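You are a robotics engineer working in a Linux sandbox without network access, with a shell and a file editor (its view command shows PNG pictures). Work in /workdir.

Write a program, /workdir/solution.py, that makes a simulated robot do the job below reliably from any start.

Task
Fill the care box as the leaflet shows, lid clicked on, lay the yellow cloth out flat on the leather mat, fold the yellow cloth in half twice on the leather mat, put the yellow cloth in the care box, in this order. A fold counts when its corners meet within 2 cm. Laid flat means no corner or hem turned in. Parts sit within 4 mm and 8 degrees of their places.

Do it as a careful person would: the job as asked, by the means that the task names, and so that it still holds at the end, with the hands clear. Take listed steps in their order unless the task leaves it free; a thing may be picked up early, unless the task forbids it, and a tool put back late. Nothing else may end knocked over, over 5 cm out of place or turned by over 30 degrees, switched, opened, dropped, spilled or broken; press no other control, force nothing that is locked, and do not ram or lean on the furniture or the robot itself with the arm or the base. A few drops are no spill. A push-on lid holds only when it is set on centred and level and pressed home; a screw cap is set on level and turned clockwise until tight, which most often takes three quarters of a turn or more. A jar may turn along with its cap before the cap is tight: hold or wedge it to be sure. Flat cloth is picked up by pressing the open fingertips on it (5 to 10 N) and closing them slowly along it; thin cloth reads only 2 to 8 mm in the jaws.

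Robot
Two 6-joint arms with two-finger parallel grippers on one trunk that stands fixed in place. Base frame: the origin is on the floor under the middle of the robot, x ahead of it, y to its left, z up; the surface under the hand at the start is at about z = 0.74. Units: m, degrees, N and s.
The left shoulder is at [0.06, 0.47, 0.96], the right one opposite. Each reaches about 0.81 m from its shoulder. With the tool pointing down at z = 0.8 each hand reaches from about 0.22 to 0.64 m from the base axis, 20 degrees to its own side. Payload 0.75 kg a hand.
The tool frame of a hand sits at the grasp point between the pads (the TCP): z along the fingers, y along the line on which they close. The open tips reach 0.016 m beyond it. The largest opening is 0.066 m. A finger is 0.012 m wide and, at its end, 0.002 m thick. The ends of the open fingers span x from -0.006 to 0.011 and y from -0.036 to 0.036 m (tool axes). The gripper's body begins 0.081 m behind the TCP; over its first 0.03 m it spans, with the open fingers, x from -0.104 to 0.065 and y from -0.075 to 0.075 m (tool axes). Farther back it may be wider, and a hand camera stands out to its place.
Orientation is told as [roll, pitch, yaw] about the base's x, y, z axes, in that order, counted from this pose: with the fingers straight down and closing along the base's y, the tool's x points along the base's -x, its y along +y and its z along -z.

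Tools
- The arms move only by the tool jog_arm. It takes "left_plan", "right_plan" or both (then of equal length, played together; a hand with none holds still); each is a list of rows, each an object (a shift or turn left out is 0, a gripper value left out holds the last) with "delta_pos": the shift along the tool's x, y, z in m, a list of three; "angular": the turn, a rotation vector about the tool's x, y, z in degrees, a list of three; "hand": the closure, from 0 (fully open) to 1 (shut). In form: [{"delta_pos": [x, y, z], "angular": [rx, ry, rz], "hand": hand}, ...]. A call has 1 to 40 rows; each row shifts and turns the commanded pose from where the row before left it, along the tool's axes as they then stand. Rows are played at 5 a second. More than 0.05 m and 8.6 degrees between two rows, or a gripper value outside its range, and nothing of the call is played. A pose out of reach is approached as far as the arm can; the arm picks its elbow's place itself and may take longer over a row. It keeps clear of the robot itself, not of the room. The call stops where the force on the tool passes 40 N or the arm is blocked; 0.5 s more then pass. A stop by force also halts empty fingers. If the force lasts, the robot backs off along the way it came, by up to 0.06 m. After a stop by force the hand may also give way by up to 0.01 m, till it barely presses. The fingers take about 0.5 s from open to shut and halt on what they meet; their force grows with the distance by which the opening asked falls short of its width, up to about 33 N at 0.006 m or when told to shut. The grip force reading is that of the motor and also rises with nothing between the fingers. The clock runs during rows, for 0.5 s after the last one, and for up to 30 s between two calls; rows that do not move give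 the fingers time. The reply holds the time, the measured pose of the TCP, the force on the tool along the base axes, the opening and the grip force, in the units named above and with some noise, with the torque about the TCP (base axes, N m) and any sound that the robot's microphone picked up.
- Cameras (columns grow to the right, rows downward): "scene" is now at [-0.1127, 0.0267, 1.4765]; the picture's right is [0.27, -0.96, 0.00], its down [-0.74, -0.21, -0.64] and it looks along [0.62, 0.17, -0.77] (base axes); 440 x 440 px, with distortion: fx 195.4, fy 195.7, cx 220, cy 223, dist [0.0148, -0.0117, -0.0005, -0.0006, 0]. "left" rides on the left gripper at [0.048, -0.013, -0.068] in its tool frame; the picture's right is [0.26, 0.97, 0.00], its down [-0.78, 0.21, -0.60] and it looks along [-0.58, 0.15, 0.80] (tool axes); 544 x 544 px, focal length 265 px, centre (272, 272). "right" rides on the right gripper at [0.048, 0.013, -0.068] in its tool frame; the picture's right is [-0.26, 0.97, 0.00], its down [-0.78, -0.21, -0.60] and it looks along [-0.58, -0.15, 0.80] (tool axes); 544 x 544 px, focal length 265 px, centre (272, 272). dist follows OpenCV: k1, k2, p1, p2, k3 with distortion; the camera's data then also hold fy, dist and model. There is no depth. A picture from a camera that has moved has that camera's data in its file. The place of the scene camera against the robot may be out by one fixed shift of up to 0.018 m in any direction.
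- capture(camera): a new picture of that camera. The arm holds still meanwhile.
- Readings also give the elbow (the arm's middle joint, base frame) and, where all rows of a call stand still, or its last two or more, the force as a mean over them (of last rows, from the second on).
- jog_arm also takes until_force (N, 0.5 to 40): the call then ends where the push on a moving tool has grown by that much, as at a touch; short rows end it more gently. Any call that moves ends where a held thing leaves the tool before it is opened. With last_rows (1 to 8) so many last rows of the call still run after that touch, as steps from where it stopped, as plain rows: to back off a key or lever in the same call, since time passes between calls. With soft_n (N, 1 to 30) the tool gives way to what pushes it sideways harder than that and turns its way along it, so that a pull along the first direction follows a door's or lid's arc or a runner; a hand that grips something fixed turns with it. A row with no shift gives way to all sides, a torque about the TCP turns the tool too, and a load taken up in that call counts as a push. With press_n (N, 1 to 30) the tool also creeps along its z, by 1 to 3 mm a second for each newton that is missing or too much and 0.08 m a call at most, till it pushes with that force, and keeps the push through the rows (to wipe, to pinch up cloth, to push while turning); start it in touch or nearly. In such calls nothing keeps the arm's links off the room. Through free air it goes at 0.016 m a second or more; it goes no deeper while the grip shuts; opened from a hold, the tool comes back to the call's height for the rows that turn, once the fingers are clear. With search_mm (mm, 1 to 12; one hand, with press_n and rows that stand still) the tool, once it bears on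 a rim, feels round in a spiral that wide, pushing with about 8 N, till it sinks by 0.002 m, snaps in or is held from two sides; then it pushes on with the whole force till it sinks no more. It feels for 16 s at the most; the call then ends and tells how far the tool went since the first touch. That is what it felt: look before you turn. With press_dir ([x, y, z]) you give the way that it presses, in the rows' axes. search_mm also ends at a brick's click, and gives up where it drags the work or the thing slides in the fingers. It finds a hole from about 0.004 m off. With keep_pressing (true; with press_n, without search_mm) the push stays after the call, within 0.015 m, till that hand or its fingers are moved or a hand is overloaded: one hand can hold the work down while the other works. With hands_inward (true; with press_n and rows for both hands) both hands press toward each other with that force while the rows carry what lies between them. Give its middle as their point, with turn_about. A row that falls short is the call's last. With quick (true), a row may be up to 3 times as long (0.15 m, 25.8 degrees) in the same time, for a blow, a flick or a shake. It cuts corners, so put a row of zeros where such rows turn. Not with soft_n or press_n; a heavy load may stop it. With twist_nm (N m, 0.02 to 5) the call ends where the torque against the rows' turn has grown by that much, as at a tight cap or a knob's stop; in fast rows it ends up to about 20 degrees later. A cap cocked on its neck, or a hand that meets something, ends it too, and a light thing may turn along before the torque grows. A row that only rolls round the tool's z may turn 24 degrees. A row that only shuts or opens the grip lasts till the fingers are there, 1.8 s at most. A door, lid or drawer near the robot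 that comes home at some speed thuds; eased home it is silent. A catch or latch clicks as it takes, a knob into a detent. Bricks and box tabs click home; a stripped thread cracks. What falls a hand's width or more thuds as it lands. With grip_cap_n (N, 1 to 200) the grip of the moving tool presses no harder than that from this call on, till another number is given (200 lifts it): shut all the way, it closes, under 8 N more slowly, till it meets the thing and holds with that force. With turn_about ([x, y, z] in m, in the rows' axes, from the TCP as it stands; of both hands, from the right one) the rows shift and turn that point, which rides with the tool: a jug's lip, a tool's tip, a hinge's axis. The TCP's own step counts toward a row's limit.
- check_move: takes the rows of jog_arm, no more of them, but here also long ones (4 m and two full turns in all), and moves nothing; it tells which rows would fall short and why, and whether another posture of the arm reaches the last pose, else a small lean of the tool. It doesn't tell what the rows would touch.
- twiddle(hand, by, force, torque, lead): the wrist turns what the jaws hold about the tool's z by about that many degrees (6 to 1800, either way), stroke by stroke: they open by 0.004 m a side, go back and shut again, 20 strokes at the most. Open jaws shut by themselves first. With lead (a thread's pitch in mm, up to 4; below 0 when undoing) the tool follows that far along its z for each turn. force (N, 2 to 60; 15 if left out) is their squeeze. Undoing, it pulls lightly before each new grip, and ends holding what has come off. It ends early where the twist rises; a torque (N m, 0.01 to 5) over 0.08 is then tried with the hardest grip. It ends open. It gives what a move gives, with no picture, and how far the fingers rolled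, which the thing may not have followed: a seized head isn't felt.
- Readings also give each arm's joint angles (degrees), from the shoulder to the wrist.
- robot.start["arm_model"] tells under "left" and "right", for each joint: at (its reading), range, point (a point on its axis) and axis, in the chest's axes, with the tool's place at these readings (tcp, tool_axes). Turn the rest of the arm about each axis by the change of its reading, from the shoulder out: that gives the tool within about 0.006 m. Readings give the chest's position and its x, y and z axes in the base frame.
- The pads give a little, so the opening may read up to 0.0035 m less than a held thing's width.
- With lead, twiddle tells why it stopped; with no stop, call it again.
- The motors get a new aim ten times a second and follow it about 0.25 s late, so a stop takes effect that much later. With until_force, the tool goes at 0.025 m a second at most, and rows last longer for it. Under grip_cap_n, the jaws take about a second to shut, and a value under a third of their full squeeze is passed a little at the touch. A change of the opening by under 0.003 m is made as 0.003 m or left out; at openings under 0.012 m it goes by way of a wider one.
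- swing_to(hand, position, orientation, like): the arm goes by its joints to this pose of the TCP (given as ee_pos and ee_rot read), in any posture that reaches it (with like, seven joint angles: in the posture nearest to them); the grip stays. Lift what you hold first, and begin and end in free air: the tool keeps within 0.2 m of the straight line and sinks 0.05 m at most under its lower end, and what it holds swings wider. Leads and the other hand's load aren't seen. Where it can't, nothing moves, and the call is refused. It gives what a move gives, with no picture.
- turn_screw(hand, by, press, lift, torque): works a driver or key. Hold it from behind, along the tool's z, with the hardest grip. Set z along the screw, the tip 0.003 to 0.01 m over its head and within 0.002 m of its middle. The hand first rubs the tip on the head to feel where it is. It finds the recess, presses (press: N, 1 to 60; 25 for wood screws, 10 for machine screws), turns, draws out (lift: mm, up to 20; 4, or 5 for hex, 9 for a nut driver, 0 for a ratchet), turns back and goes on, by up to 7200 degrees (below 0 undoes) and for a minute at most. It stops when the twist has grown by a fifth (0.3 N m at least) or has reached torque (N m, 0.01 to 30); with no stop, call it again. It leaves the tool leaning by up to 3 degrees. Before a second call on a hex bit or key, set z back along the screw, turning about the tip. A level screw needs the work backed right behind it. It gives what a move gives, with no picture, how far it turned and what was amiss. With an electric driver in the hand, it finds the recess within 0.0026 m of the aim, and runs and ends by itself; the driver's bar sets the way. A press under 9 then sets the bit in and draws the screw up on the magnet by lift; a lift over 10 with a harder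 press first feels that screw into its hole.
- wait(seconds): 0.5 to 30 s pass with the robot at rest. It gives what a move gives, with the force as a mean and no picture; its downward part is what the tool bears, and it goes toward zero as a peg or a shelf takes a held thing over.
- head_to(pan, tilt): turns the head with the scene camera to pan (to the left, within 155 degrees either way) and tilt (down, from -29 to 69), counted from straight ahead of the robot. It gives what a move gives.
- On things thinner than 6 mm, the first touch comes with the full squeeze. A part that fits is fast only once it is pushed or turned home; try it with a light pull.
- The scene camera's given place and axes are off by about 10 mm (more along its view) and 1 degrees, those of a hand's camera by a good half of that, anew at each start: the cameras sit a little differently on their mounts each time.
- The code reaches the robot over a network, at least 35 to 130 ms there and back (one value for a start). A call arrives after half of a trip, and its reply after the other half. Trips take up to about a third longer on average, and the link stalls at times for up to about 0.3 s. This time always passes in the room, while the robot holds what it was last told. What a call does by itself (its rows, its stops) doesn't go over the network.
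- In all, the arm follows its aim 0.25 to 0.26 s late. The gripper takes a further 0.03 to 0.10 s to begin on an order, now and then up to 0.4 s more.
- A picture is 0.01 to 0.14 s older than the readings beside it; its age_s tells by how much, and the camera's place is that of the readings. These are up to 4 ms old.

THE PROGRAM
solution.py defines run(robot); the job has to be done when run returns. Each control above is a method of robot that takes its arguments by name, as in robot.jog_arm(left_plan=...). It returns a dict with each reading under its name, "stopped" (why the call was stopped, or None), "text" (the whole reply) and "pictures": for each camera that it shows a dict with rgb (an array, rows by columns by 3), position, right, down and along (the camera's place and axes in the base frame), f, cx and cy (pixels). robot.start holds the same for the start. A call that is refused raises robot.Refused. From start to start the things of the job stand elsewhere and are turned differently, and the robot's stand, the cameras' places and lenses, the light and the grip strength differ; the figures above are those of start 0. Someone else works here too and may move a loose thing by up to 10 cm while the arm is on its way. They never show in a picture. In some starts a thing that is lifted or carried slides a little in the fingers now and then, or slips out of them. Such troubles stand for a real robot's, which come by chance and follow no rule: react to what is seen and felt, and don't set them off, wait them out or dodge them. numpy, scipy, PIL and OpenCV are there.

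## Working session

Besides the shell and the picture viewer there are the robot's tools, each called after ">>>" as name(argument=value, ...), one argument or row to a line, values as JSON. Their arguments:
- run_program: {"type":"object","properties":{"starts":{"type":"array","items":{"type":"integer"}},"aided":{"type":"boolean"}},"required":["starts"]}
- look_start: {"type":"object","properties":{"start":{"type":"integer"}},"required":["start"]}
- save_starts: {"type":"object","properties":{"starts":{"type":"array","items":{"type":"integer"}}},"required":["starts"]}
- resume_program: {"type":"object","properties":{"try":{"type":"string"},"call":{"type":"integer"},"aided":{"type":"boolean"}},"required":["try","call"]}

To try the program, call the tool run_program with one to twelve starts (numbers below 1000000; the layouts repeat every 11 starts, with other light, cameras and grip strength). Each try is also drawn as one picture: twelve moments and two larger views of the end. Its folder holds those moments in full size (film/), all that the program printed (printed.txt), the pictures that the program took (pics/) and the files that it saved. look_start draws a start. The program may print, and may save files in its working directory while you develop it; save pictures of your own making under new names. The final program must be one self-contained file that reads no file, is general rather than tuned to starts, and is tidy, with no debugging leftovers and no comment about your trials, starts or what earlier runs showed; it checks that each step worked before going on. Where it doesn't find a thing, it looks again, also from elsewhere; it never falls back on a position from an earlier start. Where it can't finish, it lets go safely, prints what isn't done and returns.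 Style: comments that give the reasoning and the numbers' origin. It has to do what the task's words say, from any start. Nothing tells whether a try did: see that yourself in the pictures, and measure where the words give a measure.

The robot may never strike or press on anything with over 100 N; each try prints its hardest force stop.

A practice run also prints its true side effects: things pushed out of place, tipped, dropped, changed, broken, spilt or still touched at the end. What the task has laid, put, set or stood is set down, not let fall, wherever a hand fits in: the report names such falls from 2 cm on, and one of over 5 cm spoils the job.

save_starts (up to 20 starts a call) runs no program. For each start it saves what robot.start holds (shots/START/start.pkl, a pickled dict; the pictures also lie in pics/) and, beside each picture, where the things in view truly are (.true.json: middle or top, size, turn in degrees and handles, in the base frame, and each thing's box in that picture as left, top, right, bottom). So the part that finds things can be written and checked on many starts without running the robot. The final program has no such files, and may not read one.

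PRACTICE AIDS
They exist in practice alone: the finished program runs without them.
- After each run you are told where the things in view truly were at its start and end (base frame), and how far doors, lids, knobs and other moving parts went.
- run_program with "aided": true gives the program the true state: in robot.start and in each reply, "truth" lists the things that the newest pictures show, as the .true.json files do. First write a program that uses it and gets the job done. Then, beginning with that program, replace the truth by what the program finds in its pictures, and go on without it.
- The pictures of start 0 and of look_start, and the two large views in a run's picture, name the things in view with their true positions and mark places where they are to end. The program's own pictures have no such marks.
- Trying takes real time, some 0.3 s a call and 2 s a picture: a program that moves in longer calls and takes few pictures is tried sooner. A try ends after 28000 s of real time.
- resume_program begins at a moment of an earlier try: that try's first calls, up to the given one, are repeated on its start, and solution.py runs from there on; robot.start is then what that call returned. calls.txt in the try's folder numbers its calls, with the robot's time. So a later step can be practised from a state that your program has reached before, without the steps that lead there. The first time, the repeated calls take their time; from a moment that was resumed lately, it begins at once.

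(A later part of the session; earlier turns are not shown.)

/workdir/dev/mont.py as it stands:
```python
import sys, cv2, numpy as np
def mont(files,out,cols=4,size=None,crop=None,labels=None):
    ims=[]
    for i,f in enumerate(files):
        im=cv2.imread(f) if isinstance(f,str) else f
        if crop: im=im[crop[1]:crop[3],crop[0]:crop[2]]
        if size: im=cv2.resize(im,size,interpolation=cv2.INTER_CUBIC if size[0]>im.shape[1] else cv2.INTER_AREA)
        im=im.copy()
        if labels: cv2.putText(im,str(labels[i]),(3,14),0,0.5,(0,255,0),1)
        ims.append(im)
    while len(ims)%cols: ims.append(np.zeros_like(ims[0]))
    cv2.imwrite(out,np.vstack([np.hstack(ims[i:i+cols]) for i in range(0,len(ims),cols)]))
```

```bash
cd /workdir; cat src/a_geometry.py src/b_motion.py; cat dev/lib.py dev/ex.py dev/t_all.py
```

```text
import copy
import itertools

import cv2
import numpy as np
from scipy import ndimage
from scipy.optimize import least_squares
from scipy.spatial.transform import Rotation

# ----------------------------------------------------------------------------
# Geometry helpers.  Lengths are metres, angles degrees unless a name says rad.
# ----------------------------------------------------------------------------
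UP = np.array([0.0, 0.0, 1.0])
FINGERS_DOWN = np.diag([-1.0, 1.0, -1.0])      # tool axes at roll, pitch, yaw = 0
HANDS = ("left", "right")
TIP = 0.016                                    # fingertips beyond the TCP
PAD = np.array([0.004, 0.0, TIP])              # the middle between the fingertips, in tool axes
MAX_OPEN = 0.066


class Trouble(Exception):
    """A step cannot be finished."""


class Miss(Exception):
    """One attempt at a step went wrong; the step is begun again."""


def rot(vec_rad):
    """Rotation matrix of a rotation vector."""
    x, y, z = vec_rad
    angle = np.sqrt(x * x + y * y + z * z)
    if angle < 1e-12:
        return np.eye(3)
    k = np.array([[0, -z, y], [z, 0, -x], [-y, x, 0]]) / angle
    return np.eye(3) + np.sin(angle) * k + (1 - np.cos(angle)) * k @ k


def rot_vec(matrix):
    return Rotation.from_matrix(matrix).as_rotvec()


def about_z(deg):
    c, s = np.cos(np.radians(deg)), np.sin(np.radians(deg))
    return np.array([[c, -s, 0], [s, c, 0], [0, 0, 1.0]])


def about_y(deg):
    c, s = np.cos(np.radians(deg)), np.sin(np.radians(deg))
    return np.array([[c, 0, s], [0, 1.0, 0], [-s, 0, c]])


def heading(deg):
    """Level unit vector."""
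    return about_z(deg)[:, 0]


def bearing(vec):
    return np.degrees(np.arctan2(vec[1], vec[0]))


def wrap(deg, period=360.0):
    return (deg + period / 2) % period - period / 2


def norm(vec):
    return float(np.linalg.norm(vec))


def unit(vec):
    return np.asarray(vec, float) / max(norm(vec), 1e-12)


def at_height(point, z):
    return np.array([point[0], point[1], z])


def attitude(yaw, tilt=0.0, toward=0.0):
    """Tool axes: turned by yaw, then leant so that the fingers point `toward`."""
    return about_z(toward) @ about_y(-tilt) @ about_z(yaw - toward) @ FINGERS_DOWN


def attitude_parts(axes):
    """The inverse of attitude()."""
    tilt = np.degrees(np.arccos(np.clip(-axes[2, 2], -1, 1)))
    toward = bearing(axes[:, 2])
    upright = about_z(toward) @ about_y(tilt) @ about_z(-toward) @ axes
    return bearing(-upright[:, 0]), tilt, toward


def at_tips(point, axes):
    """The pose that has its fingertips at a point."""
    return np.asarray(point, float) - axes @ PAD, axes


def raised(pose, by):
    return pose[0] + by * UP, pose[1]


# ----------------------------------------------------------------------------
# Arms
# ----------------------------------------------------------------------------
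CLEAR_Z = 0.86       # the TCP, and a part that it holds, pass over all that lies about
PARKED = {"left": np.array([0.33, 0.47, 1.08]), "right": np.array([0.33, -0.42, 1.08])}


class Arm:
    """Closed-form model of one arm, and its true pose against the read one.

    The link sizes are those of robot.start["arm_model"].  The true joint angles
    differ from the read ones by an offset each, and the fingers sit a little off
    the TCP; `offsets` holds these nine numbers, which are fitted to pictures.
    """

    UPPER, UPPER_SKEW = np.hypot(0.06, 0.3), np.degrees(np.arctan2(0.06, 0.3))
    FORE, HAND = 0.3, 0.2
    REACH = 0.588        # shoulder to wrist; straight is 0.606, where the arm is limp

    def __init__(self, side, start):
        self.side = side
        self.sign = -1.0 if side == "left" else 1.0      # the arms mirror each other
        self.shoulder = np.add(start["arm_model"][side]["point"][1], start["chest position"]).round(3)
        self.offsets = np.zeros(9)

    def forward(self, q):
        base = about_z(self.sign * q[0])
        fore = base @ about_y(q[1] + q[2])
        axes = fore @ about_z(self.sign * q[3]) @ about_y(q[4]) @ about_z(self.sign * q[5])
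        elbow = self.shoulder + self.UPPER * (base @ about_y(q[1] + self.UPPER_SKEW))[:, 2]
        return elbow + self.FORE * fore[:, 2] + self.HAND * axes[:, 2], axes

    def stretch(self, pos, axes):
        """Distance from the shoulder to the wrist."""
        return norm(pos - self.HAND * axes[:, 2] - self.shoulder)

    def inverse(self, pos, axes):
        """Joint angles with the elbow up and the forearm rolled by less than a quarter turn."""
        wrist = pos - self.HAND * axes[:, 2] - self.shoulder
        a, b = self.UPPER, self.FORE
        bend = np.arccos(np.clip((wrist @ wrist - a * a - b * b) / (2 * a * b), -1, 1))
        upper = np.degrees(np.arctan2(np.hypot(wrist[0], wrist[1]), wrist[2])
                           - np.arctan2(b * np.sin(bend), a + b * np.cos(bend)))
        bend = np.degrees(bend)
        m = (about_z(bearing(wrist)) @ about_y(upper + bend)).T @ axes
        roll = wrap(bearing(m[:, 2]), 180)
        m = about_z(-roll) @ m
        return np.array([self.sign * bearing(wrist), upper - self.UPPER_SKEW, bend + self.UPPER_SKEW,
                         self.sign * roll, bearing([m[2, 2], m[0, 2]]), self.sign * bearing([m[1, 1], m[1, 0]])])

    def shifted(self, pos, axes, by):
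        """The pose after each joint has turned `by` further."""
        q = self.inverse(pos, axes)
        (p0, a0), (p1, a1) = self.forward(q), self.forward(q + by)
        return pos + p1 - p0, a1 @ a0.T @ axes

    def true_pose(self, pos, axes):
        pos, axes = self.shifted(pos, axes, self.offsets[:6])
        return pos + axes @ self.offsets[6:], axes

    def read_pose(self, pos, axes):
        return self.shifted(pos - axes @ self.offsets[6:], axes, -self.offsets[:6])

    def outward(self, pos):
        """Bearing of a place from the shoulder."""
        return bearing(np.asarray(pos)[:2] - self.shoulder[:2])

    def reaches(self, pos, axes):
        """Within reach, with some degrees to spare.  The wrist may be straight only in the arm's plane."""
        q = self.inverse(pos, axes)
        return (0.2 < self.stretch(pos, axes) <= self.REACH and q[1] < 69 and q[4] < 120 and abs(q[5]) < 168
                and abs(q[3]) < (70 if q[4] > 15 else 3))

    def leaning(self, tip, yaw, level=False, least=0.0, reach=REACH):
        """The most upright tool axes that bring the fingertips to `tip`.

        With `level` the hand leans about its closing line only, so that both
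        fingertips are equally high.
        """
        toward = self.outward(tip)
        if level:
            toward = yaw if abs(wrap(yaw - toward)) <= 90 else yaw + 180
        for tilt in np.arange(least, 70, 1.0):
            axes = attitude(yaw, tilt, toward)
            pos = tip - TIP * axes[:, 2]
            if self.stretch(pos, axes) <= reach and self.inverse(pos, axes)[1] < 67:
                break
        return axes


class Body:
    """Moves the hands between true poses.

    jog_arm takes steps from the commanded pose, so that pose is tracked here.
    Each joint's command leads the way it goes by its friction (`lead`, -1 to 1),
    and carries a `trim` for what the readings show to be left over.
    """

    def __init__(self, robot):
        self.robot = robot
        self.state, self.heard = robot.start, ""
        self.arms = {h: Arm(h, robot.start) for h in HANDS}
        self.command, self.aim, self.trim, self.lead, self.angles, self.pressed_at = {}, {}, {}, {}, {}, {}
        for hand in HANDS:
            self.resync(hand)

    def reading(self, hand):
        turn = Rotation.from_euler("xyz", self.state[hand + "_ee_rot"], degrees=True)
        return np.array(self.state[hand + "_ee_pos"]), turn.as_matrix() @ FINGERS_DOWN

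    def pose(self, hand):
        return self.arms[hand].true_pose(*self.reading(hand))

    def fingertips(self, hand):
        pos, axes = self.pose(hand)
        return pos + TIP * axes[:, 2]

    def width(self, hand):
        return self.state[hand + "_width"]

    def resync(self, hand):
        """After a stop the command stands where the tool does."""
        self.command[hand] = self.reading(hand)
        self.aim[hand] = self.pose(hand)
        self.angles[hand] = self.arms[hand].inverse(*self.reading(hand))
        self.trim[hand], self.lead[hand], self.pressed_at[hand] = np.zeros(6), np.zeros(6), np.inf

    def line(self, hand, start, goal, step, turn=7.0, count=None):
        """Poses along a straight line; the roll goes the way the wrist can turn."""
        arm, ends = self.arms[hand], []
        for pos, axes in (start, goal):
            yaw, tilt, toward = attitude_parts(axes)
            out = arm.outward(pos - arm.HAND * axes[:, 2])
            ends.append(np.r_[pos, out + wrap(yaw - out), tilt * heading(toward)[:2]])
        gap = ends[1] - ends[0]
        count = count or int(np.ceil(max(norm(gap[:3]) / step, norm(gap[3:]) / turn, 1)))
        points = [ends[0] + gap * k / count for k in range(1, count + 1)]
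        return [(v[:3], attitude(v[3], norm(v[4:]), bearing(v[4:]))) for v in points]

    def rows(self, hand, poses):
        """jog_arm rows for true poses; advances the tracked command."""
        arm, trim, rows = self.arms[hand], self.trim[hand], []
        for pos, axes in poses:
            self.aim[hand] = (pos, axes)
            pos, axes = arm.read_pose(pos, axes)
            angles = arm.inverse(pos, axes) + trim
            self.lead[hand] = np.clip(self.lead[hand] + wrap(angles - self.angles[hand]) / 0.2, -1, 1)
            self.angles[hand] = angles
            # The shoulder's friction and sag grow with the load, so with the reach.
            out = norm((pos - arm.shoulder)[:2])
            friction = np.array([0.08, 0.1 + 1.1 * out, 0.2, 0.15, 0.15, 0.05])
            sag = np.array([0, max(2.4 * out - 0.55, 0), 0, 0, 0, 0])
            pos, axes = arm.shifted(pos, axes, trim + self.lead[hand] * friction - sag)
            beyond = arm.stretch(pos, axes) - 0.600      # a command out of reach would be lost
            if beyond > 0:
                pos = pos - beyond * unit(pos - arm.HAND * axes[:, 2] - arm.shoulder)
            last_pos, last_axes = self.command[hand]
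            shift, turn = last_axes.T @ (pos - last_pos), rot_vec(last_axes.T @ axes)
            shift *= min(1.0, 0.049 / max(norm(shift), 1e-9))         # a row's limits
            turn *= min(1.0, np.radians(8.4) / max(norm(turn), 1e-9))
            self.command[hand] = (last_pos + last_axes @ shift, last_axes @ rot(turn))
            rows.append({"delta_pos": shift.tolist(), "angular": np.degrees(turn).tolist()})
        return rows

    def play(self, plans, **options):
        """Plays rows for one or both hands.  Returns why it was stopped, if it was."""
        count = max(len(rows) for rows in plans.values())
        for first in range(0, count, 40):
            size = min(40, count - first)
            call = {h + "_plan": (rows[first:first + size] + [{}] * size)[:size] for h, rows in plans.items()}
            self.state = self.robot.jog_arm(**call, **options)
            self.heard += self.state.get("heard") or ""
            if self.state["stopped"]:
                break
        for hand in plans:
            height = self.pose(hand)[0][2]
            sunk = (height - self.aim[hand][0][2]) * UP
            if self.state["stopped"] or norm(self.command[hand][0] - self.reading(hand)[0] + sunk) > 0.04:
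                self.resync(hand)
            elif "press_n" in options or height > self.pressed_at[hand] + 0.005:
                # A press moves the command down by itself; how far past the contact shows once the hand has risen.
                self.command[hand] = self.command[hand][0] + sunk, self.command[hand][1]
                self.pressed_at[hand] = np.inf
                if "press_n" in options:
                    self.aim[hand], self.pressed_at[hand] = raised(self.aim[hand], sunk[2]), height
                    self.angles[hand] = self.arms[hand].inverse(*self.arms[hand].read_pose(*self.aim[hand])) + self.trim[hand]
        return self.state["stopped"]

    def move(self, hand, *way, step=0.04, opening=None, **options):
        """Moves one hand through (position, axes) way points."""
        poses = []
        for pos, axes in way:
            start = poses[-1] if poses else self.aim[hand]
            poses += self.line(hand, start, (np.asarray(pos, float), axes), step)
        rows = self.rows(hand, poses)
        if opening is not None:
            rows[0]["hand"] = 1 - opening / MAX_OPEN
        return self.play({hand: rows}, **options)

    def shift(self, hand, by, **options):
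        pos, axes = self.aim[hand]
        return self.move(hand, (pos + by, axes), **options)

    def move_both(self, *way, step=0.03, **options):
        """Moves both hands in step through {hand: (position, axes)} way points."""
        poses, last = {h: [] for h in HANDS}, dict(self.aim)
        for goal in way:
            goal = {h: (np.asarray(goal[h][0], float), goal[h][1]) for h in HANDS}
            count = max(len(self.line(h, last[h], goal[h], step)) for h in HANDS)
            for hand in HANDS:
                poses[hand] += self.line(hand, last[hand], goal[hand], step, count=count)
            last = goal
        return self.play({h: self.rows(h, poses[h]) for h in HANDS}, **options)

    def settle(self, *hands, within=0.0015, tries=4):
        """Trims the command until the hands are read at their aims."""
        for _ in range(tries):
            plans = {}
            for hand in hands:
                arm, (pos, axes), (now, now_axes) = self.arms[hand], self.aim[hand], self.pose(hand)
                if norm(pos - now) > within or norm(rot_vec(axes @ now_axes.T)) > 7 * within:
                    miss = wrap(arm.inverse(pos, axes) - arm.inverse(now, now_axes))
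                    self.trim[hand] = np.clip(self.trim[hand] + 0.8 * miss, -4, 4)
                    plans[hand] = self.rows(hand, [self.aim[hand]])
            if not plans:
                return
            self.play(plans)

    def set_opening(self, hands, opening, rows=1, **options):
        plans = {}
        for hand in hands:
            widths = np.linspace(self.width(hand), opening, rows + 1)[1:]
            plans[hand] = [{"hand": float(np.clip(1 - w / MAX_OPEN, 0, 1))} for w in widths]
        return self.play(plans, **options)

    def shut(self, hand, force):
        """Closes the fingers and returns the width of what they meet."""
        self.play({hand: [{"hand": 1.0}]}, grip_cap_n=force)
        self.play({hand: [{}]})
        return self.width(hand)

    def press(self, hand, force, rows, **options):
        """Plays rows while the hand presses straight down."""
        down = self.reading(hand)[1].T @ -UP
        return self.play({hand: rows}, press_n=force, press_dir=down.tolist(), **options)

    def lower(self, hand, pose, above=0.004, within=0.001):
        """Comes down to a pose, squaring up the hand a little above it."""
< truncated lines 348-420 >
...ror=a; cams[n].grey=b; cams[n].mount=m
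    for h in HANDS:
        P=[p for p in d['pics'][:18] if p['cam']==h]
        if len(P)>5: cams[h].fingers=cv2.dilate(np.float32(np.max([p['rgb'] for p in P],0).mean(2)<0.5*cams[h].grey[2]),np.ones((9,9)))
    return d,(lambda i:View(d['pics'][i],cams[d['pics'][i]['cam']]))

def tpose(d,i,name,start):
    t=[o for o in d['pics'][i]['truth'] if o['name']==name]
    if not t: return None
    t=t[0]; m=d['cal']['mat']; p=at_height(t['centre'],t['foot_top_z'][1])-[0.455,0.195+0.05*(start%11==8),0.742]
    return np.r_[placed(m,p),t['yaw']+m[3],t['tilt'],0]

def tpose_(t,d,start):
    m=d['cal']['mat']; return placed(m,at_height(t['centre'],t['foot_top_z'][1])-[0.455,0.195+0.05*(start%11==8),0.742])
"""dev harness: Body+Eyes with logging, and state kept for resume_program"""
import sys; sys.path.insert(0,'/workdir/dev')
from lib import *
import lib,os,re,traceback
START=int(re.search(r'start(\d+)',os.getcwd()).group(1)) if 'start' in os.getcwd() else -1
class Rec:
    def __init__(s,robot): s.r=robot; s.start=robot.start; s.Refused=robot.Refused; s.pics=[]; s.state=robot.start; s.truth=None; s.tag=''; s.n=0; s.last={}
    def capture(s,camera):
        r=s.r.capture(camera=camera); s.n+=1; pic=r['pictures'][camera]; pic['cam']=camera; pic['tag']=s.tag or ' '.join(f.name for f in traceback.extract_stack()[-5:-2] if f.name not in('go','run','shoot'))[-22:]; pic['n']=s.n
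        pic['state']={k:v for k,v in s.state.items() if k not in('pictures','truth','text')}
        pic['truth']=s.truth=r.get('truth'); s.pics.append(pic); return r
    def __getattr__(s,k):
        f=getattr(s.r,k)
        def g(**a):
            s.n+=1; s.state=f(**a)
            if s.state.get('stopped') and 'until_force' not in a and 'search_mm' not in a: note('STOP',s.n,s.state['stopped'].split(';')[0][8:90])
            odd=[l for l in s.state.get('text','').split('\n') if l and not l.startswith(('left','right','chest','head','time','heard','stopped','stops so far'))and 'stops so far' not in l]
            if odd and not s.state.get('stopped'): note('TEXT',odd,[k for k in s.state if not k.startswith(('left','right','chest','head','t','pic','stopped'))])
            if s.state.get('heard'): note('HEARD',s.n,s.state['heard'])
            return s.state
        return g
def calstate(e): return dict(off={h:e.body.arms[h].offsets for h in HANDS},cams={n:(c.error,c.grey,getattr(c,'mount',None)) for n,c in e.cameras.items()},fingers={n:c.fingers for n,c in e.cameras.items()},mat=e.mat,box=e.box)
def restore(c,arms,cams):
    for h in HANDS: arms[h].offsets=c['off'][h]
    for n,(a,b,m) in c['cams'].items(): cams[n].error=a; cams[n].grey=b; cams[n].mount=m
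    for n,f in c.get('fingers',{}).items(): cams[n].fingers=f
class LBody(Body):
    def play(s,plans,**o):
        before={h:s.reading(h) for h in plans}; cmd={h:s.command[h] for h in plans}
        r=Body.play(s,plans,**o)
        s.__dict__.setdefault('log',[]).extend(dict(h=h,n=s.robot.n,cmd=cmd[h],before=before[h],read=s.reading(h),o=o,stop=r,rows=len(plans[h])) for h in plans)
        return r
    def settle(s,*hands,**k):
        n=s.robot.n; m0=[s.aim[h][0]-s.pose(h)[0] for h in hands]; Body.settle(s,*hands,**k)
        s.__dict__.setdefault('slog',[]).extend((h,s.robot.n-n,m,s.aim[h][0]-s.pose(h)[0],k) for h,m in zip(hands,m0))
class X:
    def __init__(s,robot,survey=False):
        s0=pickle.load(open('/workdir/shots/0/start.pkl','rb'))
        if len(robot.start.get('pictures',{}))<3:
            st=dict(robot.start)
            if 'left_ee_pos' not in st: st=dict(robot.wait(seconds=0.5))
            st['arm_model']=s0['arm_model']; st['pictures']=s0['pictures']; robot.start=st
        s.r=REC[0]=Rec(robot); lib.print=note; s.b=LBody(s.r); s.e=Eyes(s.b); f=f'/workdir/dev/cal/{START}.pkl'
        if os.path.exists(f) and not survey:
            c=pickle.load(open(f,'rb')); restore(c,s.b.arms,s.e.cameras); s.e.mat=c['mat']; s.e.box=c['box']
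            for h in HANDS: s.b.resync(h)
            s.b.park() if robot.start['time']==0 else 0
            if robot.start['time']==0: s.b.state=s.r.head_to(pan=12,tilt=53)
        else:
            s.e.survey(); pickle.dump(calstate(s.e),open(f,"wb"))
    def cap(s,cam,tag=''):
        s.r.tag=tag; v=View(s.r.capture(camera=cam)['pictures'][cam],s.e.cameras[cam]); s.r.tag=''; return v
    def T(s,name): return T(s.r.truth,name)
    def cloth(s,tag=''):
        s.cap('scene',tag); c=s.T('yellow cloth'); C=np.array(c['own_corners'])
        print(s.r.n,tag,'cloth',(C*1000).round().astype(int).tolist(),c.get('lies_open'),c.get('top_z'),{k:v for k,v in c.items() if k not in('own_corners','lies_open','top_z','name','corners','box','centre')} or '')
        s.off=s.e.mat[:3]-np.array([0.455,0.195+0.05*(START%11==8),0.742]); return C+s.off[:C.shape[1]]
    def st(s,h,tag=''):
        S=s.b.state; print(s.r.n,tag,h,'t',S['time'],'tip',s.b.fingertips(h),'F',S[h+'_wrist_force'],'w',S[h+'_width'],S[h+'_finger_force'],{k:v for k,v in S.items() if not k.startswith(('left','right','chest','head','t','pic','stopped'))} or '')
    def save(s): pickle.dump({'pics':s.r.pics,'start':s.r.start,'cal':calstate(s.e),'log':s.b.__dict__.get('log'),'slog':s.b.__dict__.get('slog')},open('data.pkl','wb'))
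    def P(s,h,tip,yaw,least=0,R=None,level=False):
        tip=np.array(tip,float); R=s.b.arms[h].leaning(tip,yaw,level,least) if R is None else R; return tip-TIP*R[:,2],R
def main(go,**k):
    def run(robot):
        x=X(robot,**k)
        try: go(x)
        except Exception as e: note(traceback.format_exc()); print(repr(e))
        finally: x.save()
    return run
def pinch(x,h,p,yaw,w=0.036,zt=0.741,press=6,n=6,cap=False,R=None,least=0,roll=0,sweep=0,soft=None,tag='',gcap=200,wend=0.0):
    b=x.b; A=b.arms[h]; A.REACH=0.575; pos,R=x.P(h,at_height(p,zt),yaw,R=R,level=True,least=least); del A.REACH
    R=R@rot([np.radians(roll-sweep),0,0]); cx=0.004-0.0045*np.clip(R[2,0]/0.15,-1,1); pos=at_height(p,zt)-TIP*R[:,2]-cx*R[:,0]
    b.travel(h,pos+0.03*UP,R,opening=w); b.move(h,(pos+0.012*UP,R),step=0.02); b.settle(h,within=0.001,tries=3)
    b.move(h,(pos+0.001*UP,R),step=0.01)
    o=dict(press_n=press,press_dir=(R.T@-UP).tolist())
    if soft: o['soft_n']=soft
    b.play({h:[{}]*5},**o)
    a=b.pose(h)[1]; t0=b.fingertips(h)+cx*a[:,0]; F=b.state[h+'_wrist_force'][2]
    if cap==True: x.cap(h,'pressed')
    o.pop('soft_n',0); w0=b.width(h)
    rows=[{'hand':float(1-(wend+(w0-wend)*(1-k/n))/MAX_OPEN)} for k in range(1,n+1)]; o['grip_cap_n']=gcap
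    if sweep:
        for r in rows[:n*2//3]: r['angular']=[2*sweep/(n*2//3),0,0]
        o['turn_about']=[0,0,TIP]
    if b.play({h:rows},**o): b.play({h:[rows[-1],{}]},**o)
    a2=b.pose(h)[1]
    print(x.r.n,tag,h[0],'tilt %.0f roll %.1f>%.1f'%(attitude_parts(R)[1],-np.degrees(a[2,1]),-np.degrees(a2[2,1])),(1000*(t0-at_height(p,zt))).round().astype(int),'F',F,'W',b.width(h),b.state[h+'_finger_force'])
    if cap: x.cap(h,tag or 'closed')
    return 0.0007<b.width(h)<0.025
def tipdir(x,view,c,z=0.742,r=0.03):
    """dev: direction in which the corner at c points, from the cloth mask"""
    a=np.arange(0,360,3.); P=at_height(c,z)+r*np.stack([heading(t) for t in a]); m=sample(view.mask('cloth'),view.project(P))
    v=(m[:,None]*np.stack([heading(t) for t in a])).sum(0); return bearing(-v),m.mean()*360
def pickyaw(x,h,p,d):
    out=x.b.arms[h].outward(p); return min((d+180,d),key=lambda y:abs(wrap(y-out))-(40 if y==d+180 else 0))
def release(x,hands,w=0.03,up=0.05):
    b=x.b; b.set_opening(hands,w,3)
    b.play({h:b.rows(h,b.line(h,b.aim[h],(b.aim[h][0]+up*UP,b.aim[h][1]),0.015)) for h in hands})

def getcorner(x,h,c,dist=0.22):
    v=x.e.look(h,at_height(c,0.742),dist); cs=seen_corners(v,Area.around(c,0.12,0.0007),0.742)
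    k=min(cs,key=lambda k:norm((k.tip-at_height(c,0.742))[:2])); print('corner',k.tip,[round(bearing(a)) for a in k.hems],np.round(k.lengths,3)); return k
def hempinch(x,h,k,i,w=0.05,along=None,inn=0.012,**o):
    p=k.tip+(along or w/2+0.009)*k.hems[i]+inn*k.hems[1-i]; yaw=bearing(k.hems[i])+90; out=x.b.arms[h].outward(p)
    yaw=out+wrap(yaw-out,180); return pinch(x,h,p,yaw,w=w,**o)
def two(x,xx,z,yc,d,yl=0,yr=0): return {'left':x.P('left',[xx,yc+d/2,z],yl),'right':x.P('right',[xx,yc-d/2,z],yr)}

def mk(C,i):
    """corner object from true corners"""
    t=at_height(C[i],0.743); return Corner(t,[unit(at_height(C[(i+d)%4]-C[i],0)) for d in(1,-1)],[.3,.3])
def top(x,tag,c=(0.41,0.19),dist=0.42):
    x.b.park('right'); x.r.tag=tag; v=x.e.look('left',at_height(c,0.74),dist,yaw=0,tilt=-8); x.r.tag=''; return v
def slide(x,h,p0,p1,zt=0.744,press=4,w=0.0,yaw=None,tag=''):
    b=x.b; A=b.arms[h]; A.REACH=0.57; p0=at_height(p0,zt); p1=at_height(p1,zt)
    yaw=A.outward(p0) if yaw is None else yaw
    far=max((p0,p1),key=lambda p:norm((p-A.shoulder)[:2])); R=A.leaning(far,yaw,w>0); del A.REACH
    cx=0.004-0.0045*np.clip(R[2,0]/0.15,-1,1); pos=p0-TIP*R[:,2]-cx*R[:,0]
    b.travel(h,pos+0.03*UP,R,opening=w); b.move(h,(pos+0.008*UP,R),step=0.02); b.settle(h,within=0.002,tries=2); b.move(h,(pos+0.001*UP,R),step=0.01)
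    o=dict(press_n=press,press_dir=(R.T@-UP).tolist()); n=int(np.ceil(norm(p1-p0)/0.006))
    b.play({h:[{}]*3+[{'delta_pos':(R.T@(p1-p0)/n).tolist()}]*n},**o)
    t=b.fingertips(h)+cx*R[:,0]; print(x.r.n,tag,'slide miss',(1000*(t-p1)).round(),b.state[h+'_wrist_force'])
    b.shift(h,0.03*UP,step=0.015)
def nextjob():
    f='/workdir/dev/queue.txt'; L=[l for l in open(f).read().split('\n') if l.strip()]
    open(f,'w').write('\n'.join(L[1:])); print('JOB',L[0]); return eval('dict(%s)'%L[0])
def laydown(x,hands,v,theta,L=0.135,end=0.012,drag=0.0,log=True,top=0.165,back=0,th0=0):
    """hands hold a crest; lift, then lay down moving along v"""
    b=x.b; p0={h:(b.fingertips(h),b.pose(h)[1]) for h in hands}; ax=np.cross(UP,v)
    def at(d,z,th=0):
        g={}
        for h in hands:
            R=rot(np.radians(th)*ax)@p0[h][1]; g[h]=(p0[h][0]+(d-back*(z!=top or d!=0))*v+z*UP-TIP*R[:,2],R)
        return g
    def go(*way,step):
        if len(hands)==2: b.move_both(*way,step=step)
        else: b.move(hands[0],*[w[hands[0]] for w in way],step=step)
    go(at(0,top),step=0.015)
    if log: x.cloth('up')
    go(at(1e-6,top-0.005,th0),*[at(0.01+(L+drag-0.01)*t,L+(end-L)*t,th0+(theta-th0)*t) for t in np.linspace(0,1,6)],step=0.012)
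    print('lag',[((b.aim[h][0]-b.pose(h)[0])*1000).round().tolist() for h in hands],[b.width(h) for h in hands])
    if log: x.cloth('down')
def letgo(x,hands,w=0.02,back=0.04):
    b=x.b; b.set_opening(hands,w,3)
    b.play({h:b.rows(h,b.line(h,b.aim[h],(b.aim[h][0]-back*b.aim[h][1][:,2],b.aim[h][1]),0.012)) for h in hands})
def gaps(C,pairs): print('gaps',[((C[i]-C[j])[:2]*1000).round().astype(int).tolist() for i,j in pairs])
def scoop(x,h,p,d,lean=45,w=0.025,run=0.035,before=0.012,press=5,zt=0.742,flip=False,cap=True,close=True,step=0.004,spin=0,tag=''):
    """lower finger slides on the mat along d, starting `before` ahead of edge point p"""
    b=x.b; d=unit(at_height(d,0)); out=b.arms[h].outward(p); yaw=out+wrap(bearing(d)+90-out,180)+180*flip
    R=attitude(yaw+spin,lean,bearing(d)); s=-np.sign(R[2,1])
    off=np.array([0.004,s*(w/2+0.002),TIP]); pos=at_height(p,zt)-before*d-R@off
    b.travel(h,pos+0.02*UP,R,opening=w); b.move(h,(pos+0.008*UP,R),step=0.02); b.settle(h,within=0.002,tries=2); b.move(h,(pos+0.001*UP,R),step=0.01)
    o=dict(press_n=press,press_dir=(R.T@-UP).tolist()); n=int(np.ceil(run/step))
    b.play({h:[{}]*3+[{'delta_pos':(R.T@d*run/n).tolist()}]*n},**o)
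    a,A=b.pose(h); print('scoop',tag,((a+A@off-at_height(p,zt))*1000).round(),b.state[h+'_wrist_force'])
    if cap: x.cap(h,tag)
    if not close: return
    n=4; b.play({h:[{'hand':float(1-w*(1-k/n)/MAX_OPEN),'delta_pos':[0,s*w/2/n*0.9,0]} for k in range(1,n+1)]+[{}]}); print('W',b.width(h)); b.resync(h)

def quiet(x):
    x.cap('scene','q'); return np.array(x.T('yellow cloth')['own_corners'])+x.e.mat[:3]-np.array([0.455,0.195+0.05*(START%11==8),0.742])
def edgegrip(x,h,p,d,w=0.044,gap=0.004,pin=0.0,press=8,zt=0.743,roll=1.5,gcap=5,n=6,flip=False,lean=0,cap=True,tag=''):
    """outer finger on the mat `gap` outside edge point p, inner finger on the cloth; d points inward"""
    b=x.b; A=b.arms[h]; d=unit(at_height(d,0)); out=A.outward(p); yaw=out+wrap(bearing(d)+90-out,180)+180*flip
    c=at_height(p,zt)+(w/2-gap)*d; A.REACH=0.575; R=A.leaning(c,yaw,True,lean); del A.REACH
    R=rot(np.radians(-roll)*np.cross(UP,d))@R; cx=0.004-0.0045*np.clip(R[2,0]/0.15,-1,1); pos=c-TIP*R[:,2]-cx*R[:,0]
    b.travel(h,pos+0.03*UP,R,opening=w); b.move(h,(pos+0.012*UP,R),step=0.02); b.settle(h,within=0.001,tries=3); b.move(h,(pos+0.001*UP,R),step=0.01)
    o=dict(press_n=press,press_dir=(R.T@-UP).tolist()); b.play({h:[{}]*5},**o); t0=b.fingertips(h)+cx*R[:,0]
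    if cap: x.cap(h,'pressed')
    w0=b.width(h); rows=[{'hand':float(1-w0*(1-k/n)/MAX_OPEN),'delta_pos':(R.T@d*pin*w/2/n).tolist()} for k in range(1,n+1)]; o['grip_cap_n']=gcap
    if b.play({h:rows+[{}]},**o): b.play({h:[{'hand':1.0},{}]},**o)
    print(x.r.n,tag,h[0],'tilt %.0f'%attitude_parts(R)[1],(1000*(t0-c)).round(),'moved',(1000*(b.fingertips(h)+cx*R[:,0]-t0)@d).round(),'W',b.width(h),b.state[h+'_finger_force'])
    if cap: x.cap(h,'closed')
    return 0.0007<b.width(h)<0.025
def carry(x,h,p1,R1,height,n=10,step=0.015):
    b=x.b; p0,R0=b.fingertips(h),b.pose(h)[1]; way=[]; rv=rot_vec(R1@R0.T)
    for t in np.linspace(0,1,n+1)[1:]:
        R=rot(rv*t)@R0; p=p0+(p1-p0)*(1-np.cos(np.pi*t))/2+height*np.sin(np.pi*t)*UP; way.append((p-TIP*R[:,2],R))
    return way
def spin(x,h,c0,c1,yaw0,by,w=0.066,press=4,zt=0.75):
    b=x.b; R=attitude(yaw0); pos=at_height(c0,zt)+TIP*UP-0.004*R[:,0]
    b.travel(h,pos+0.03*UP,R,opening=w); b.move(h,(pos+0.008*UP,R),step=0.02); b.settle(h,within=0.002,tries=2); b.move(h,(pos,R),step=0.01)
    n=int(np.ceil(max(abs(by)/6,norm(np.subtract(c1,c0)[:2])/0.006))); rows=[{}]*3; d=at_height(np.subtract(c1,c0),0)/n
    for k in range(n): rows.append({'delta_pos':(attitude(yaw0+by*k/n).T@d).tolist(),'angular':[0,0,-by/n]})
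    b.play({h:rows},press_n=press); print('spin',b.fingertips(h),np.round(attitude_parts(b.pose(h)[1])),b.state[h+'_wrist_force'])
    b.shift(h,0.04*UP,step=0.015)
from ex import *
def tr(x,tag):
    """true corners by the newest picture"""
    if not x.r.truth: return
    c=[o for o in x.r.truth if o['name']=='yellow cloth']
    if not c: return note('TRUE',tag,'unseen')
    c=c[0]; C=np.array(c['own_corners'])
    g=lambda i,j:((C[i]-C[j])[:2]*1000).round().astype(int).tolist()
    note('TRUE',tag,(C*1000).round().astype(int).tolist(),c.get('lies_open'),c.get('top_z'),'' if tag=='flat' else [g(0,3),g(1,2)]+([] if tag=='once' else [g(0,1),g(3,2)]))
def kit(x):
    k=Kit(x.b,x.e)
    for part in (TIN,LID,BRUSH):
        k.fill(part); note('IN',part.name)
    x.b.park(); note('KIT DONE')
def cloth(x):
    c=Cloth(x.b,x.e); c.stow(c.fold()); tr(x,'in'); x.b.park()
```

```bash
cd /workdir; sed -n 236,290p src/b_motion.py; cat dev/lib.py | head -40; cat src/g_cloth_vision.py
```

```text
    def shut(self, hand, force):
        """Closes the fingers and returns the width of what they meet."""
        self.play({hand: [{"hand": 1.0}]}, grip_cap_n=force)
        self.play({hand: [{}]})
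        return self.width(hand)

    def press(self, hand, force, rows, **options):
        """Plays rows while the hand presses straight down."""
        down = self.reading(hand)[1].T @ -UP
        return self.play({hand: rows}, press_n=force, press_dir=down.tolist(), **options)

    def lower(self, hand, pose, above=0.004, within=0.001):
        """Comes down to a pose, squaring up the hand a little above it."""
        stopped = self.move(hand, raised(pose, above), step=0.02)
        self.settle(hand, within=within)
        return stopped or self.move(hand, pose, step=0.006)

    def back_off(self, *hands):
        """Lets go without flinging anything, and rises clear."""
        for hand in hands:
            self.set_opening([hand], min(self.width(hand) + 0.014, MAX_OPEN))
            if self.aim[hand][0][2] < CLEAR_Z - 0.01:
                self.move(hand, (at_height(self.aim[hand][0], CLEAR_Z), self.aim[hand][1]), step=0.02)
        self.set_opening(hands, MAX_OPEN, grip_cap_n=200)

    def travel(self, hand, pos, axes, **options):
        """Goes to a pose by way of a height that clears everything on the table."""
        (now, now_axes), way = self.aim[hand], []
        if norm((pos - now)[:2]) > 0.03 or norm(rot_vec(now_axes.T @ axes)) > 0.3:
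            if now[2] < CLEAR_Z - 0.01:
                way.append((at_height(now, CLEAR_Z), now_axes))
            if pos[2] < CLEAR_Z - 0.01:
                way.append((at_height(pos, CLEAR_Z), axes))
        return self.move(hand, *way, (pos, axes), **options)

    def park(self, *hands):
        """Takes the hands out of the scene camera's view of the table."""
        plans = {}
        for hand in hands or HANDS:
            (now, now_axes), goal = self.aim[hand], (PARKED[hand], attitude(0))
            if norm(now - goal[0]) > 0.03:
                above = (at_height(now, max(now[2], CLEAR_Z + 0.04)), now_axes)
                plans[hand] = self.rows(hand, self.line(hand, self.aim[hand], above, 0.04)
                                        + self.line(hand, above, goal, 0.045))
        if plans:
            self.play(plans)


import sys,pickle,time,glob
import builtins
REC=[None]
def note(*a):
    with open('notes.txt','a') as f: builtins.print(REC[0].n if REC[0] else '',*a,file=f)
def probe(tag):
    r=REC[0]; r.tag='probe '+tag; r.capture(camera='scene'); r.tag=''
    c=[o for o in r.truth or [] if o['name']=='yellow cloth']
    if c:
        C=np.array(c[0]['own_corners'])*1000; note('   P',tag,C[3].round().astype(int).tolist(),'rel ABC',(C[:3]-C[3]).round().astype(int).tolist(),c[0].get('lies_open'))
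def tell(tag,s):
    mm=lambda a:(1000*np.array(a)).round().astype(int).tolist()
    c=[o for o in REC[0].truth or [] if o['name']=='yellow cloth']; t=''
    if c:
        c=c[0]; C=np.array(c['own_corners'])[:,:2]; d=np.linalg.norm(C[:,None]-C,axis=2); u=np.sort(d[np.triu_indices(4,1)])
        t='TRUE %s z%d '%(c.get('lies_open'),1000*c['top_z'])+str(mm(u if tag=='flat' else u[:2] if tag=='once' else u))
    note(tag,'%.3f'%s.share,mm(s.sides),mm(s.diagonals),s.angles.round().astype(int).tolist(),mm(s.centre[:2]),round(s.yaw),t)
for f in sorted(glob.glob('/workdir/src/[a-y]_*.py')): exec(compile(open(f).read(),f,'exec'))
np.set_printoptions(precision=3,suppress=True,linewidth=200)
sys.path.insert(0,'/workdir/dev')
from mont import mont
def load(run): return pickle.load(open(glob.glob(f'/workdir/runs/{run}/data.pkl')[0],'rb'))
def T(truth,name): return [o for o in truth if o['name']==name][0]
def rd(st,h): return np.array(st[h+'_ee_pos']),Rotation.from_euler('xyz',st[h+'_ee_rot'],degrees=True).as_matrix()@FINGERS_DOWN
def setup(d):
    st=d['start']; arms={h:Arm(h,st) for h in HANDS}
    cams={h:Camera(st['pictures'][h],arms[h],rd(st,h)) for h in HANDS}; cams['scene']=Camera(st['pictures']['scene'])
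    return arms,cams
def draw(view,pts=(),scale=2,cols=((0,255,0),(0,0,255),(255,0,0),(255,255,0))):
    im=cv2.resize(np.clip(view.rgb[...,::-1],0,255).astype(np.uint8),None,fx=scale,fy=scale,interpolation=cv2.INTER_CUBIC)
    for P,c in zip(pts,cols):
        for p in np.reshape(P,(-1,2)):
            if np.all(abs(p)<2000): cv2.circle(im,tuple(np.round(((p+0.5)*scale-0.5)*16).astype(int)),int(12*scale**0.5),c,-1,cv2.LINE_AA,4)
    return im
def views(run):
    d=load(run); arms,cams=setup(d); c=d['cal']
    for h in HANDS: arms[h].offsets=c['off'][h]
    for n,(a,b,m) in c['cams'].items(): cams[n].error=a; cams[n].grey=b; cams[n].mount=m
    for h in HANDS:
        P=[p for p in d['pics'][:18] if p['cam']==h]
# ----------------------------------------------------------------------------
# Seeing the cloth
# ----------------------------------------------------------------------------
CLOTH_SIDE = 0.298
CORNER_WAYS = np.array([[-1, -1, 0], [1, -1, 0], [1, 1, 0], [-1, 1, 0]])     # near right, far right, far left, near left


class Corner:
    """A corner of the cloth: its tip and the directions of its two hems, anticlockwise."""

    def __init__(self, tip, hems, lengths):
        self.tip, self.hems, self.lengths = tip, hems, lengths
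        self.inward = unit(hems[0] + hems[1])


def outlines(mask, area):
    """The outlines of a mask's patches, anticlockwise, a point to the millimetre."""
    found = []
    for contour in cv2.findContours(np.uint8(mask > 0.5), cv2.RETR_EXTERNAL, cv2.CHAIN_APPROX_NONE)[0]:
        if cv2.contourArea(contour) * area.cell ** 2 > 0.03 ** 2:
            cols, rows = contour[::-1, 0].T
            points = ndimage.gaussian_filter1d(area.place(rows, cols), 1.0, axis=0, mode="wrap")
            run = np.r_[0, np.cumsum(np.linalg.norm(np.diff(points, axis=0), axis=1))]
            along = np.arange(0, run[-1], 0.001)
            points = np.stack([np.interp(along, run, points[:, i]) for i in (0, 1)], 1)
            found.append(points if cv2.contourArea(np.float32(points), oriented=True) > 0 else points[::-1])
    return found


def cross(a, b):
    return a[..., 0] * b[..., 1] - a[..., 1] * b[..., 0]


def inner_angles(points, arm):
    """The angle at each point of an outline, between the points `arm` millimetres before and after it."""
    ahead, behind = np.roll(points, -arm, 0) - points, np.roll(points, arm, 0) - points
    return np.degrees(np.arctan2(cross(ahead, behind), (ahead * behind).sum(1))) % 360


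def seen_corners(view, area, z):
    """Sharp, roughly square corners with straight sides in the cloth's outline."""
    corners = []
    hidden = view.flatten(view.mask("dark") * (1 - view.mask("cloth")) - 1, area, z) > -0.5
    hidden = cv2.dilate(cv2.morphologyEx(np.uint8(hidden), cv2.MORPH_OPEN, np.ones((7, 7))), np.ones((7, 7)))
    for points in outlines(view.flatten(view.mask("cloth"), area, z), area):
        seen = area.look_up(hidden, points) == 0
        angle = inner_angles(points, 14)
        for i in np.flatnonzero((angle == ndimage.minimum_filter1d(angle, 21, mode="wrap")) & (angle < 125)):
            if not seen[np.arange(i - 16, i + 17) % len(points)].all():
                continue
            lines, lengths = [], []
            for way in (1, -1):
                side = points[(i + way * np.arange(3, 150)) % len(points)]
                middle = side[:20].mean(0)
                along = np.linalg.svd(side[:20] - middle)[2][0]
                along *= np.sign(along @ (middle - points[i]))
                astray = abs(cross(along, side - middle)) > 0.001 + 0.00012 * np.arange(len(side))
                lengths.append(0.003 + 0.001 * np.argmax(np.r_[astray, True]))
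                lines.append((middle, along))
            (p, a), (q, b) = lines
            if min(lengths) > 0.018 and 55 < np.degrees(np.arctan2(cross(a, b), a @ b)) < 120:
                tip = p + a * cross(q - p, b) / cross(a, b)
                if norm(tip - points[i]) < 0.004:
                    corners.append(Corner(at_height(tip, z), [at_height(a, 0), at_height(b, 0)], lengths))
    return corners


class Sheet:
    """The cloth's outline from above, taken as a quadrilateral."""

    def __init__(self, views, area, z):
        weights = [cv2.erode(view.shows(area, z), np.ones((9, 9))) for view in views]
        mask = sum(w * view.flatten(view.mask("cloth"), area, z) for w, view in zip(weights, views))
        patches = outlines(cv2.GaussianBlur(mask / (sum(weights) + 1e-6), (0, 0), 1.0), area)
        if not patches:
            raise Miss("the cloth is not to be seen")
        flat = np.float32(max(patches, key=len))
        self.outline = np.c_[flat, np.full(len(flat), z)]
        moments = cv2.moments(flat * 1000)
        self.share = moments["m00"] / (1000 * CLOTH_SIDE) ** 2          # of the whole cloth's area
        self.centre = np.array([moments["m10"] / moments["m00"] / 1000, moments["m01"] / moments["m00"] / 1000, z])
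        self.yaw = wrap(cv2.minAreaRect(flat * 1000)[2], 90)
        self.ahead, self.left = heading(self.yaw), heading(self.yaw + 90)
        farthest = (self.outline @ about_z(self.yaw) @ CORNER_WAYS.T).argmax(0)
        self.corners, self.angles = self.outline[farthest], inner_angles(flat, 25)[farthest]
        self.sides = np.linalg.norm(np.roll(self.corners, -1, 0) - self.corners, axis=1)
        self.diagonals = np.linalg.norm(self.corners[:2] - self.corners[2:], axis=1)

    def is_rectangle(self, depth, width, within):
        return (abs(self.sides - [depth, width, depth, width]).max() < within
                and abs(self.diagonals - np.hypot(depth, width)).max() < 1.2 * within)

    def edge(self, point, outward):
        """Where the line through a point leaves the outline, in the direction `outward`."""
        near = self.outline[abs(cross(outward, self.outline - point)) < 0.006]
        beyond = (near - point) @ outward
        if not len(near):
            raise Miss("the cloth is out of shape")
        return at_height(point, self.centre[2]) + outward * np.median(beyond[beyond > beyond.max() - 0.01])
```

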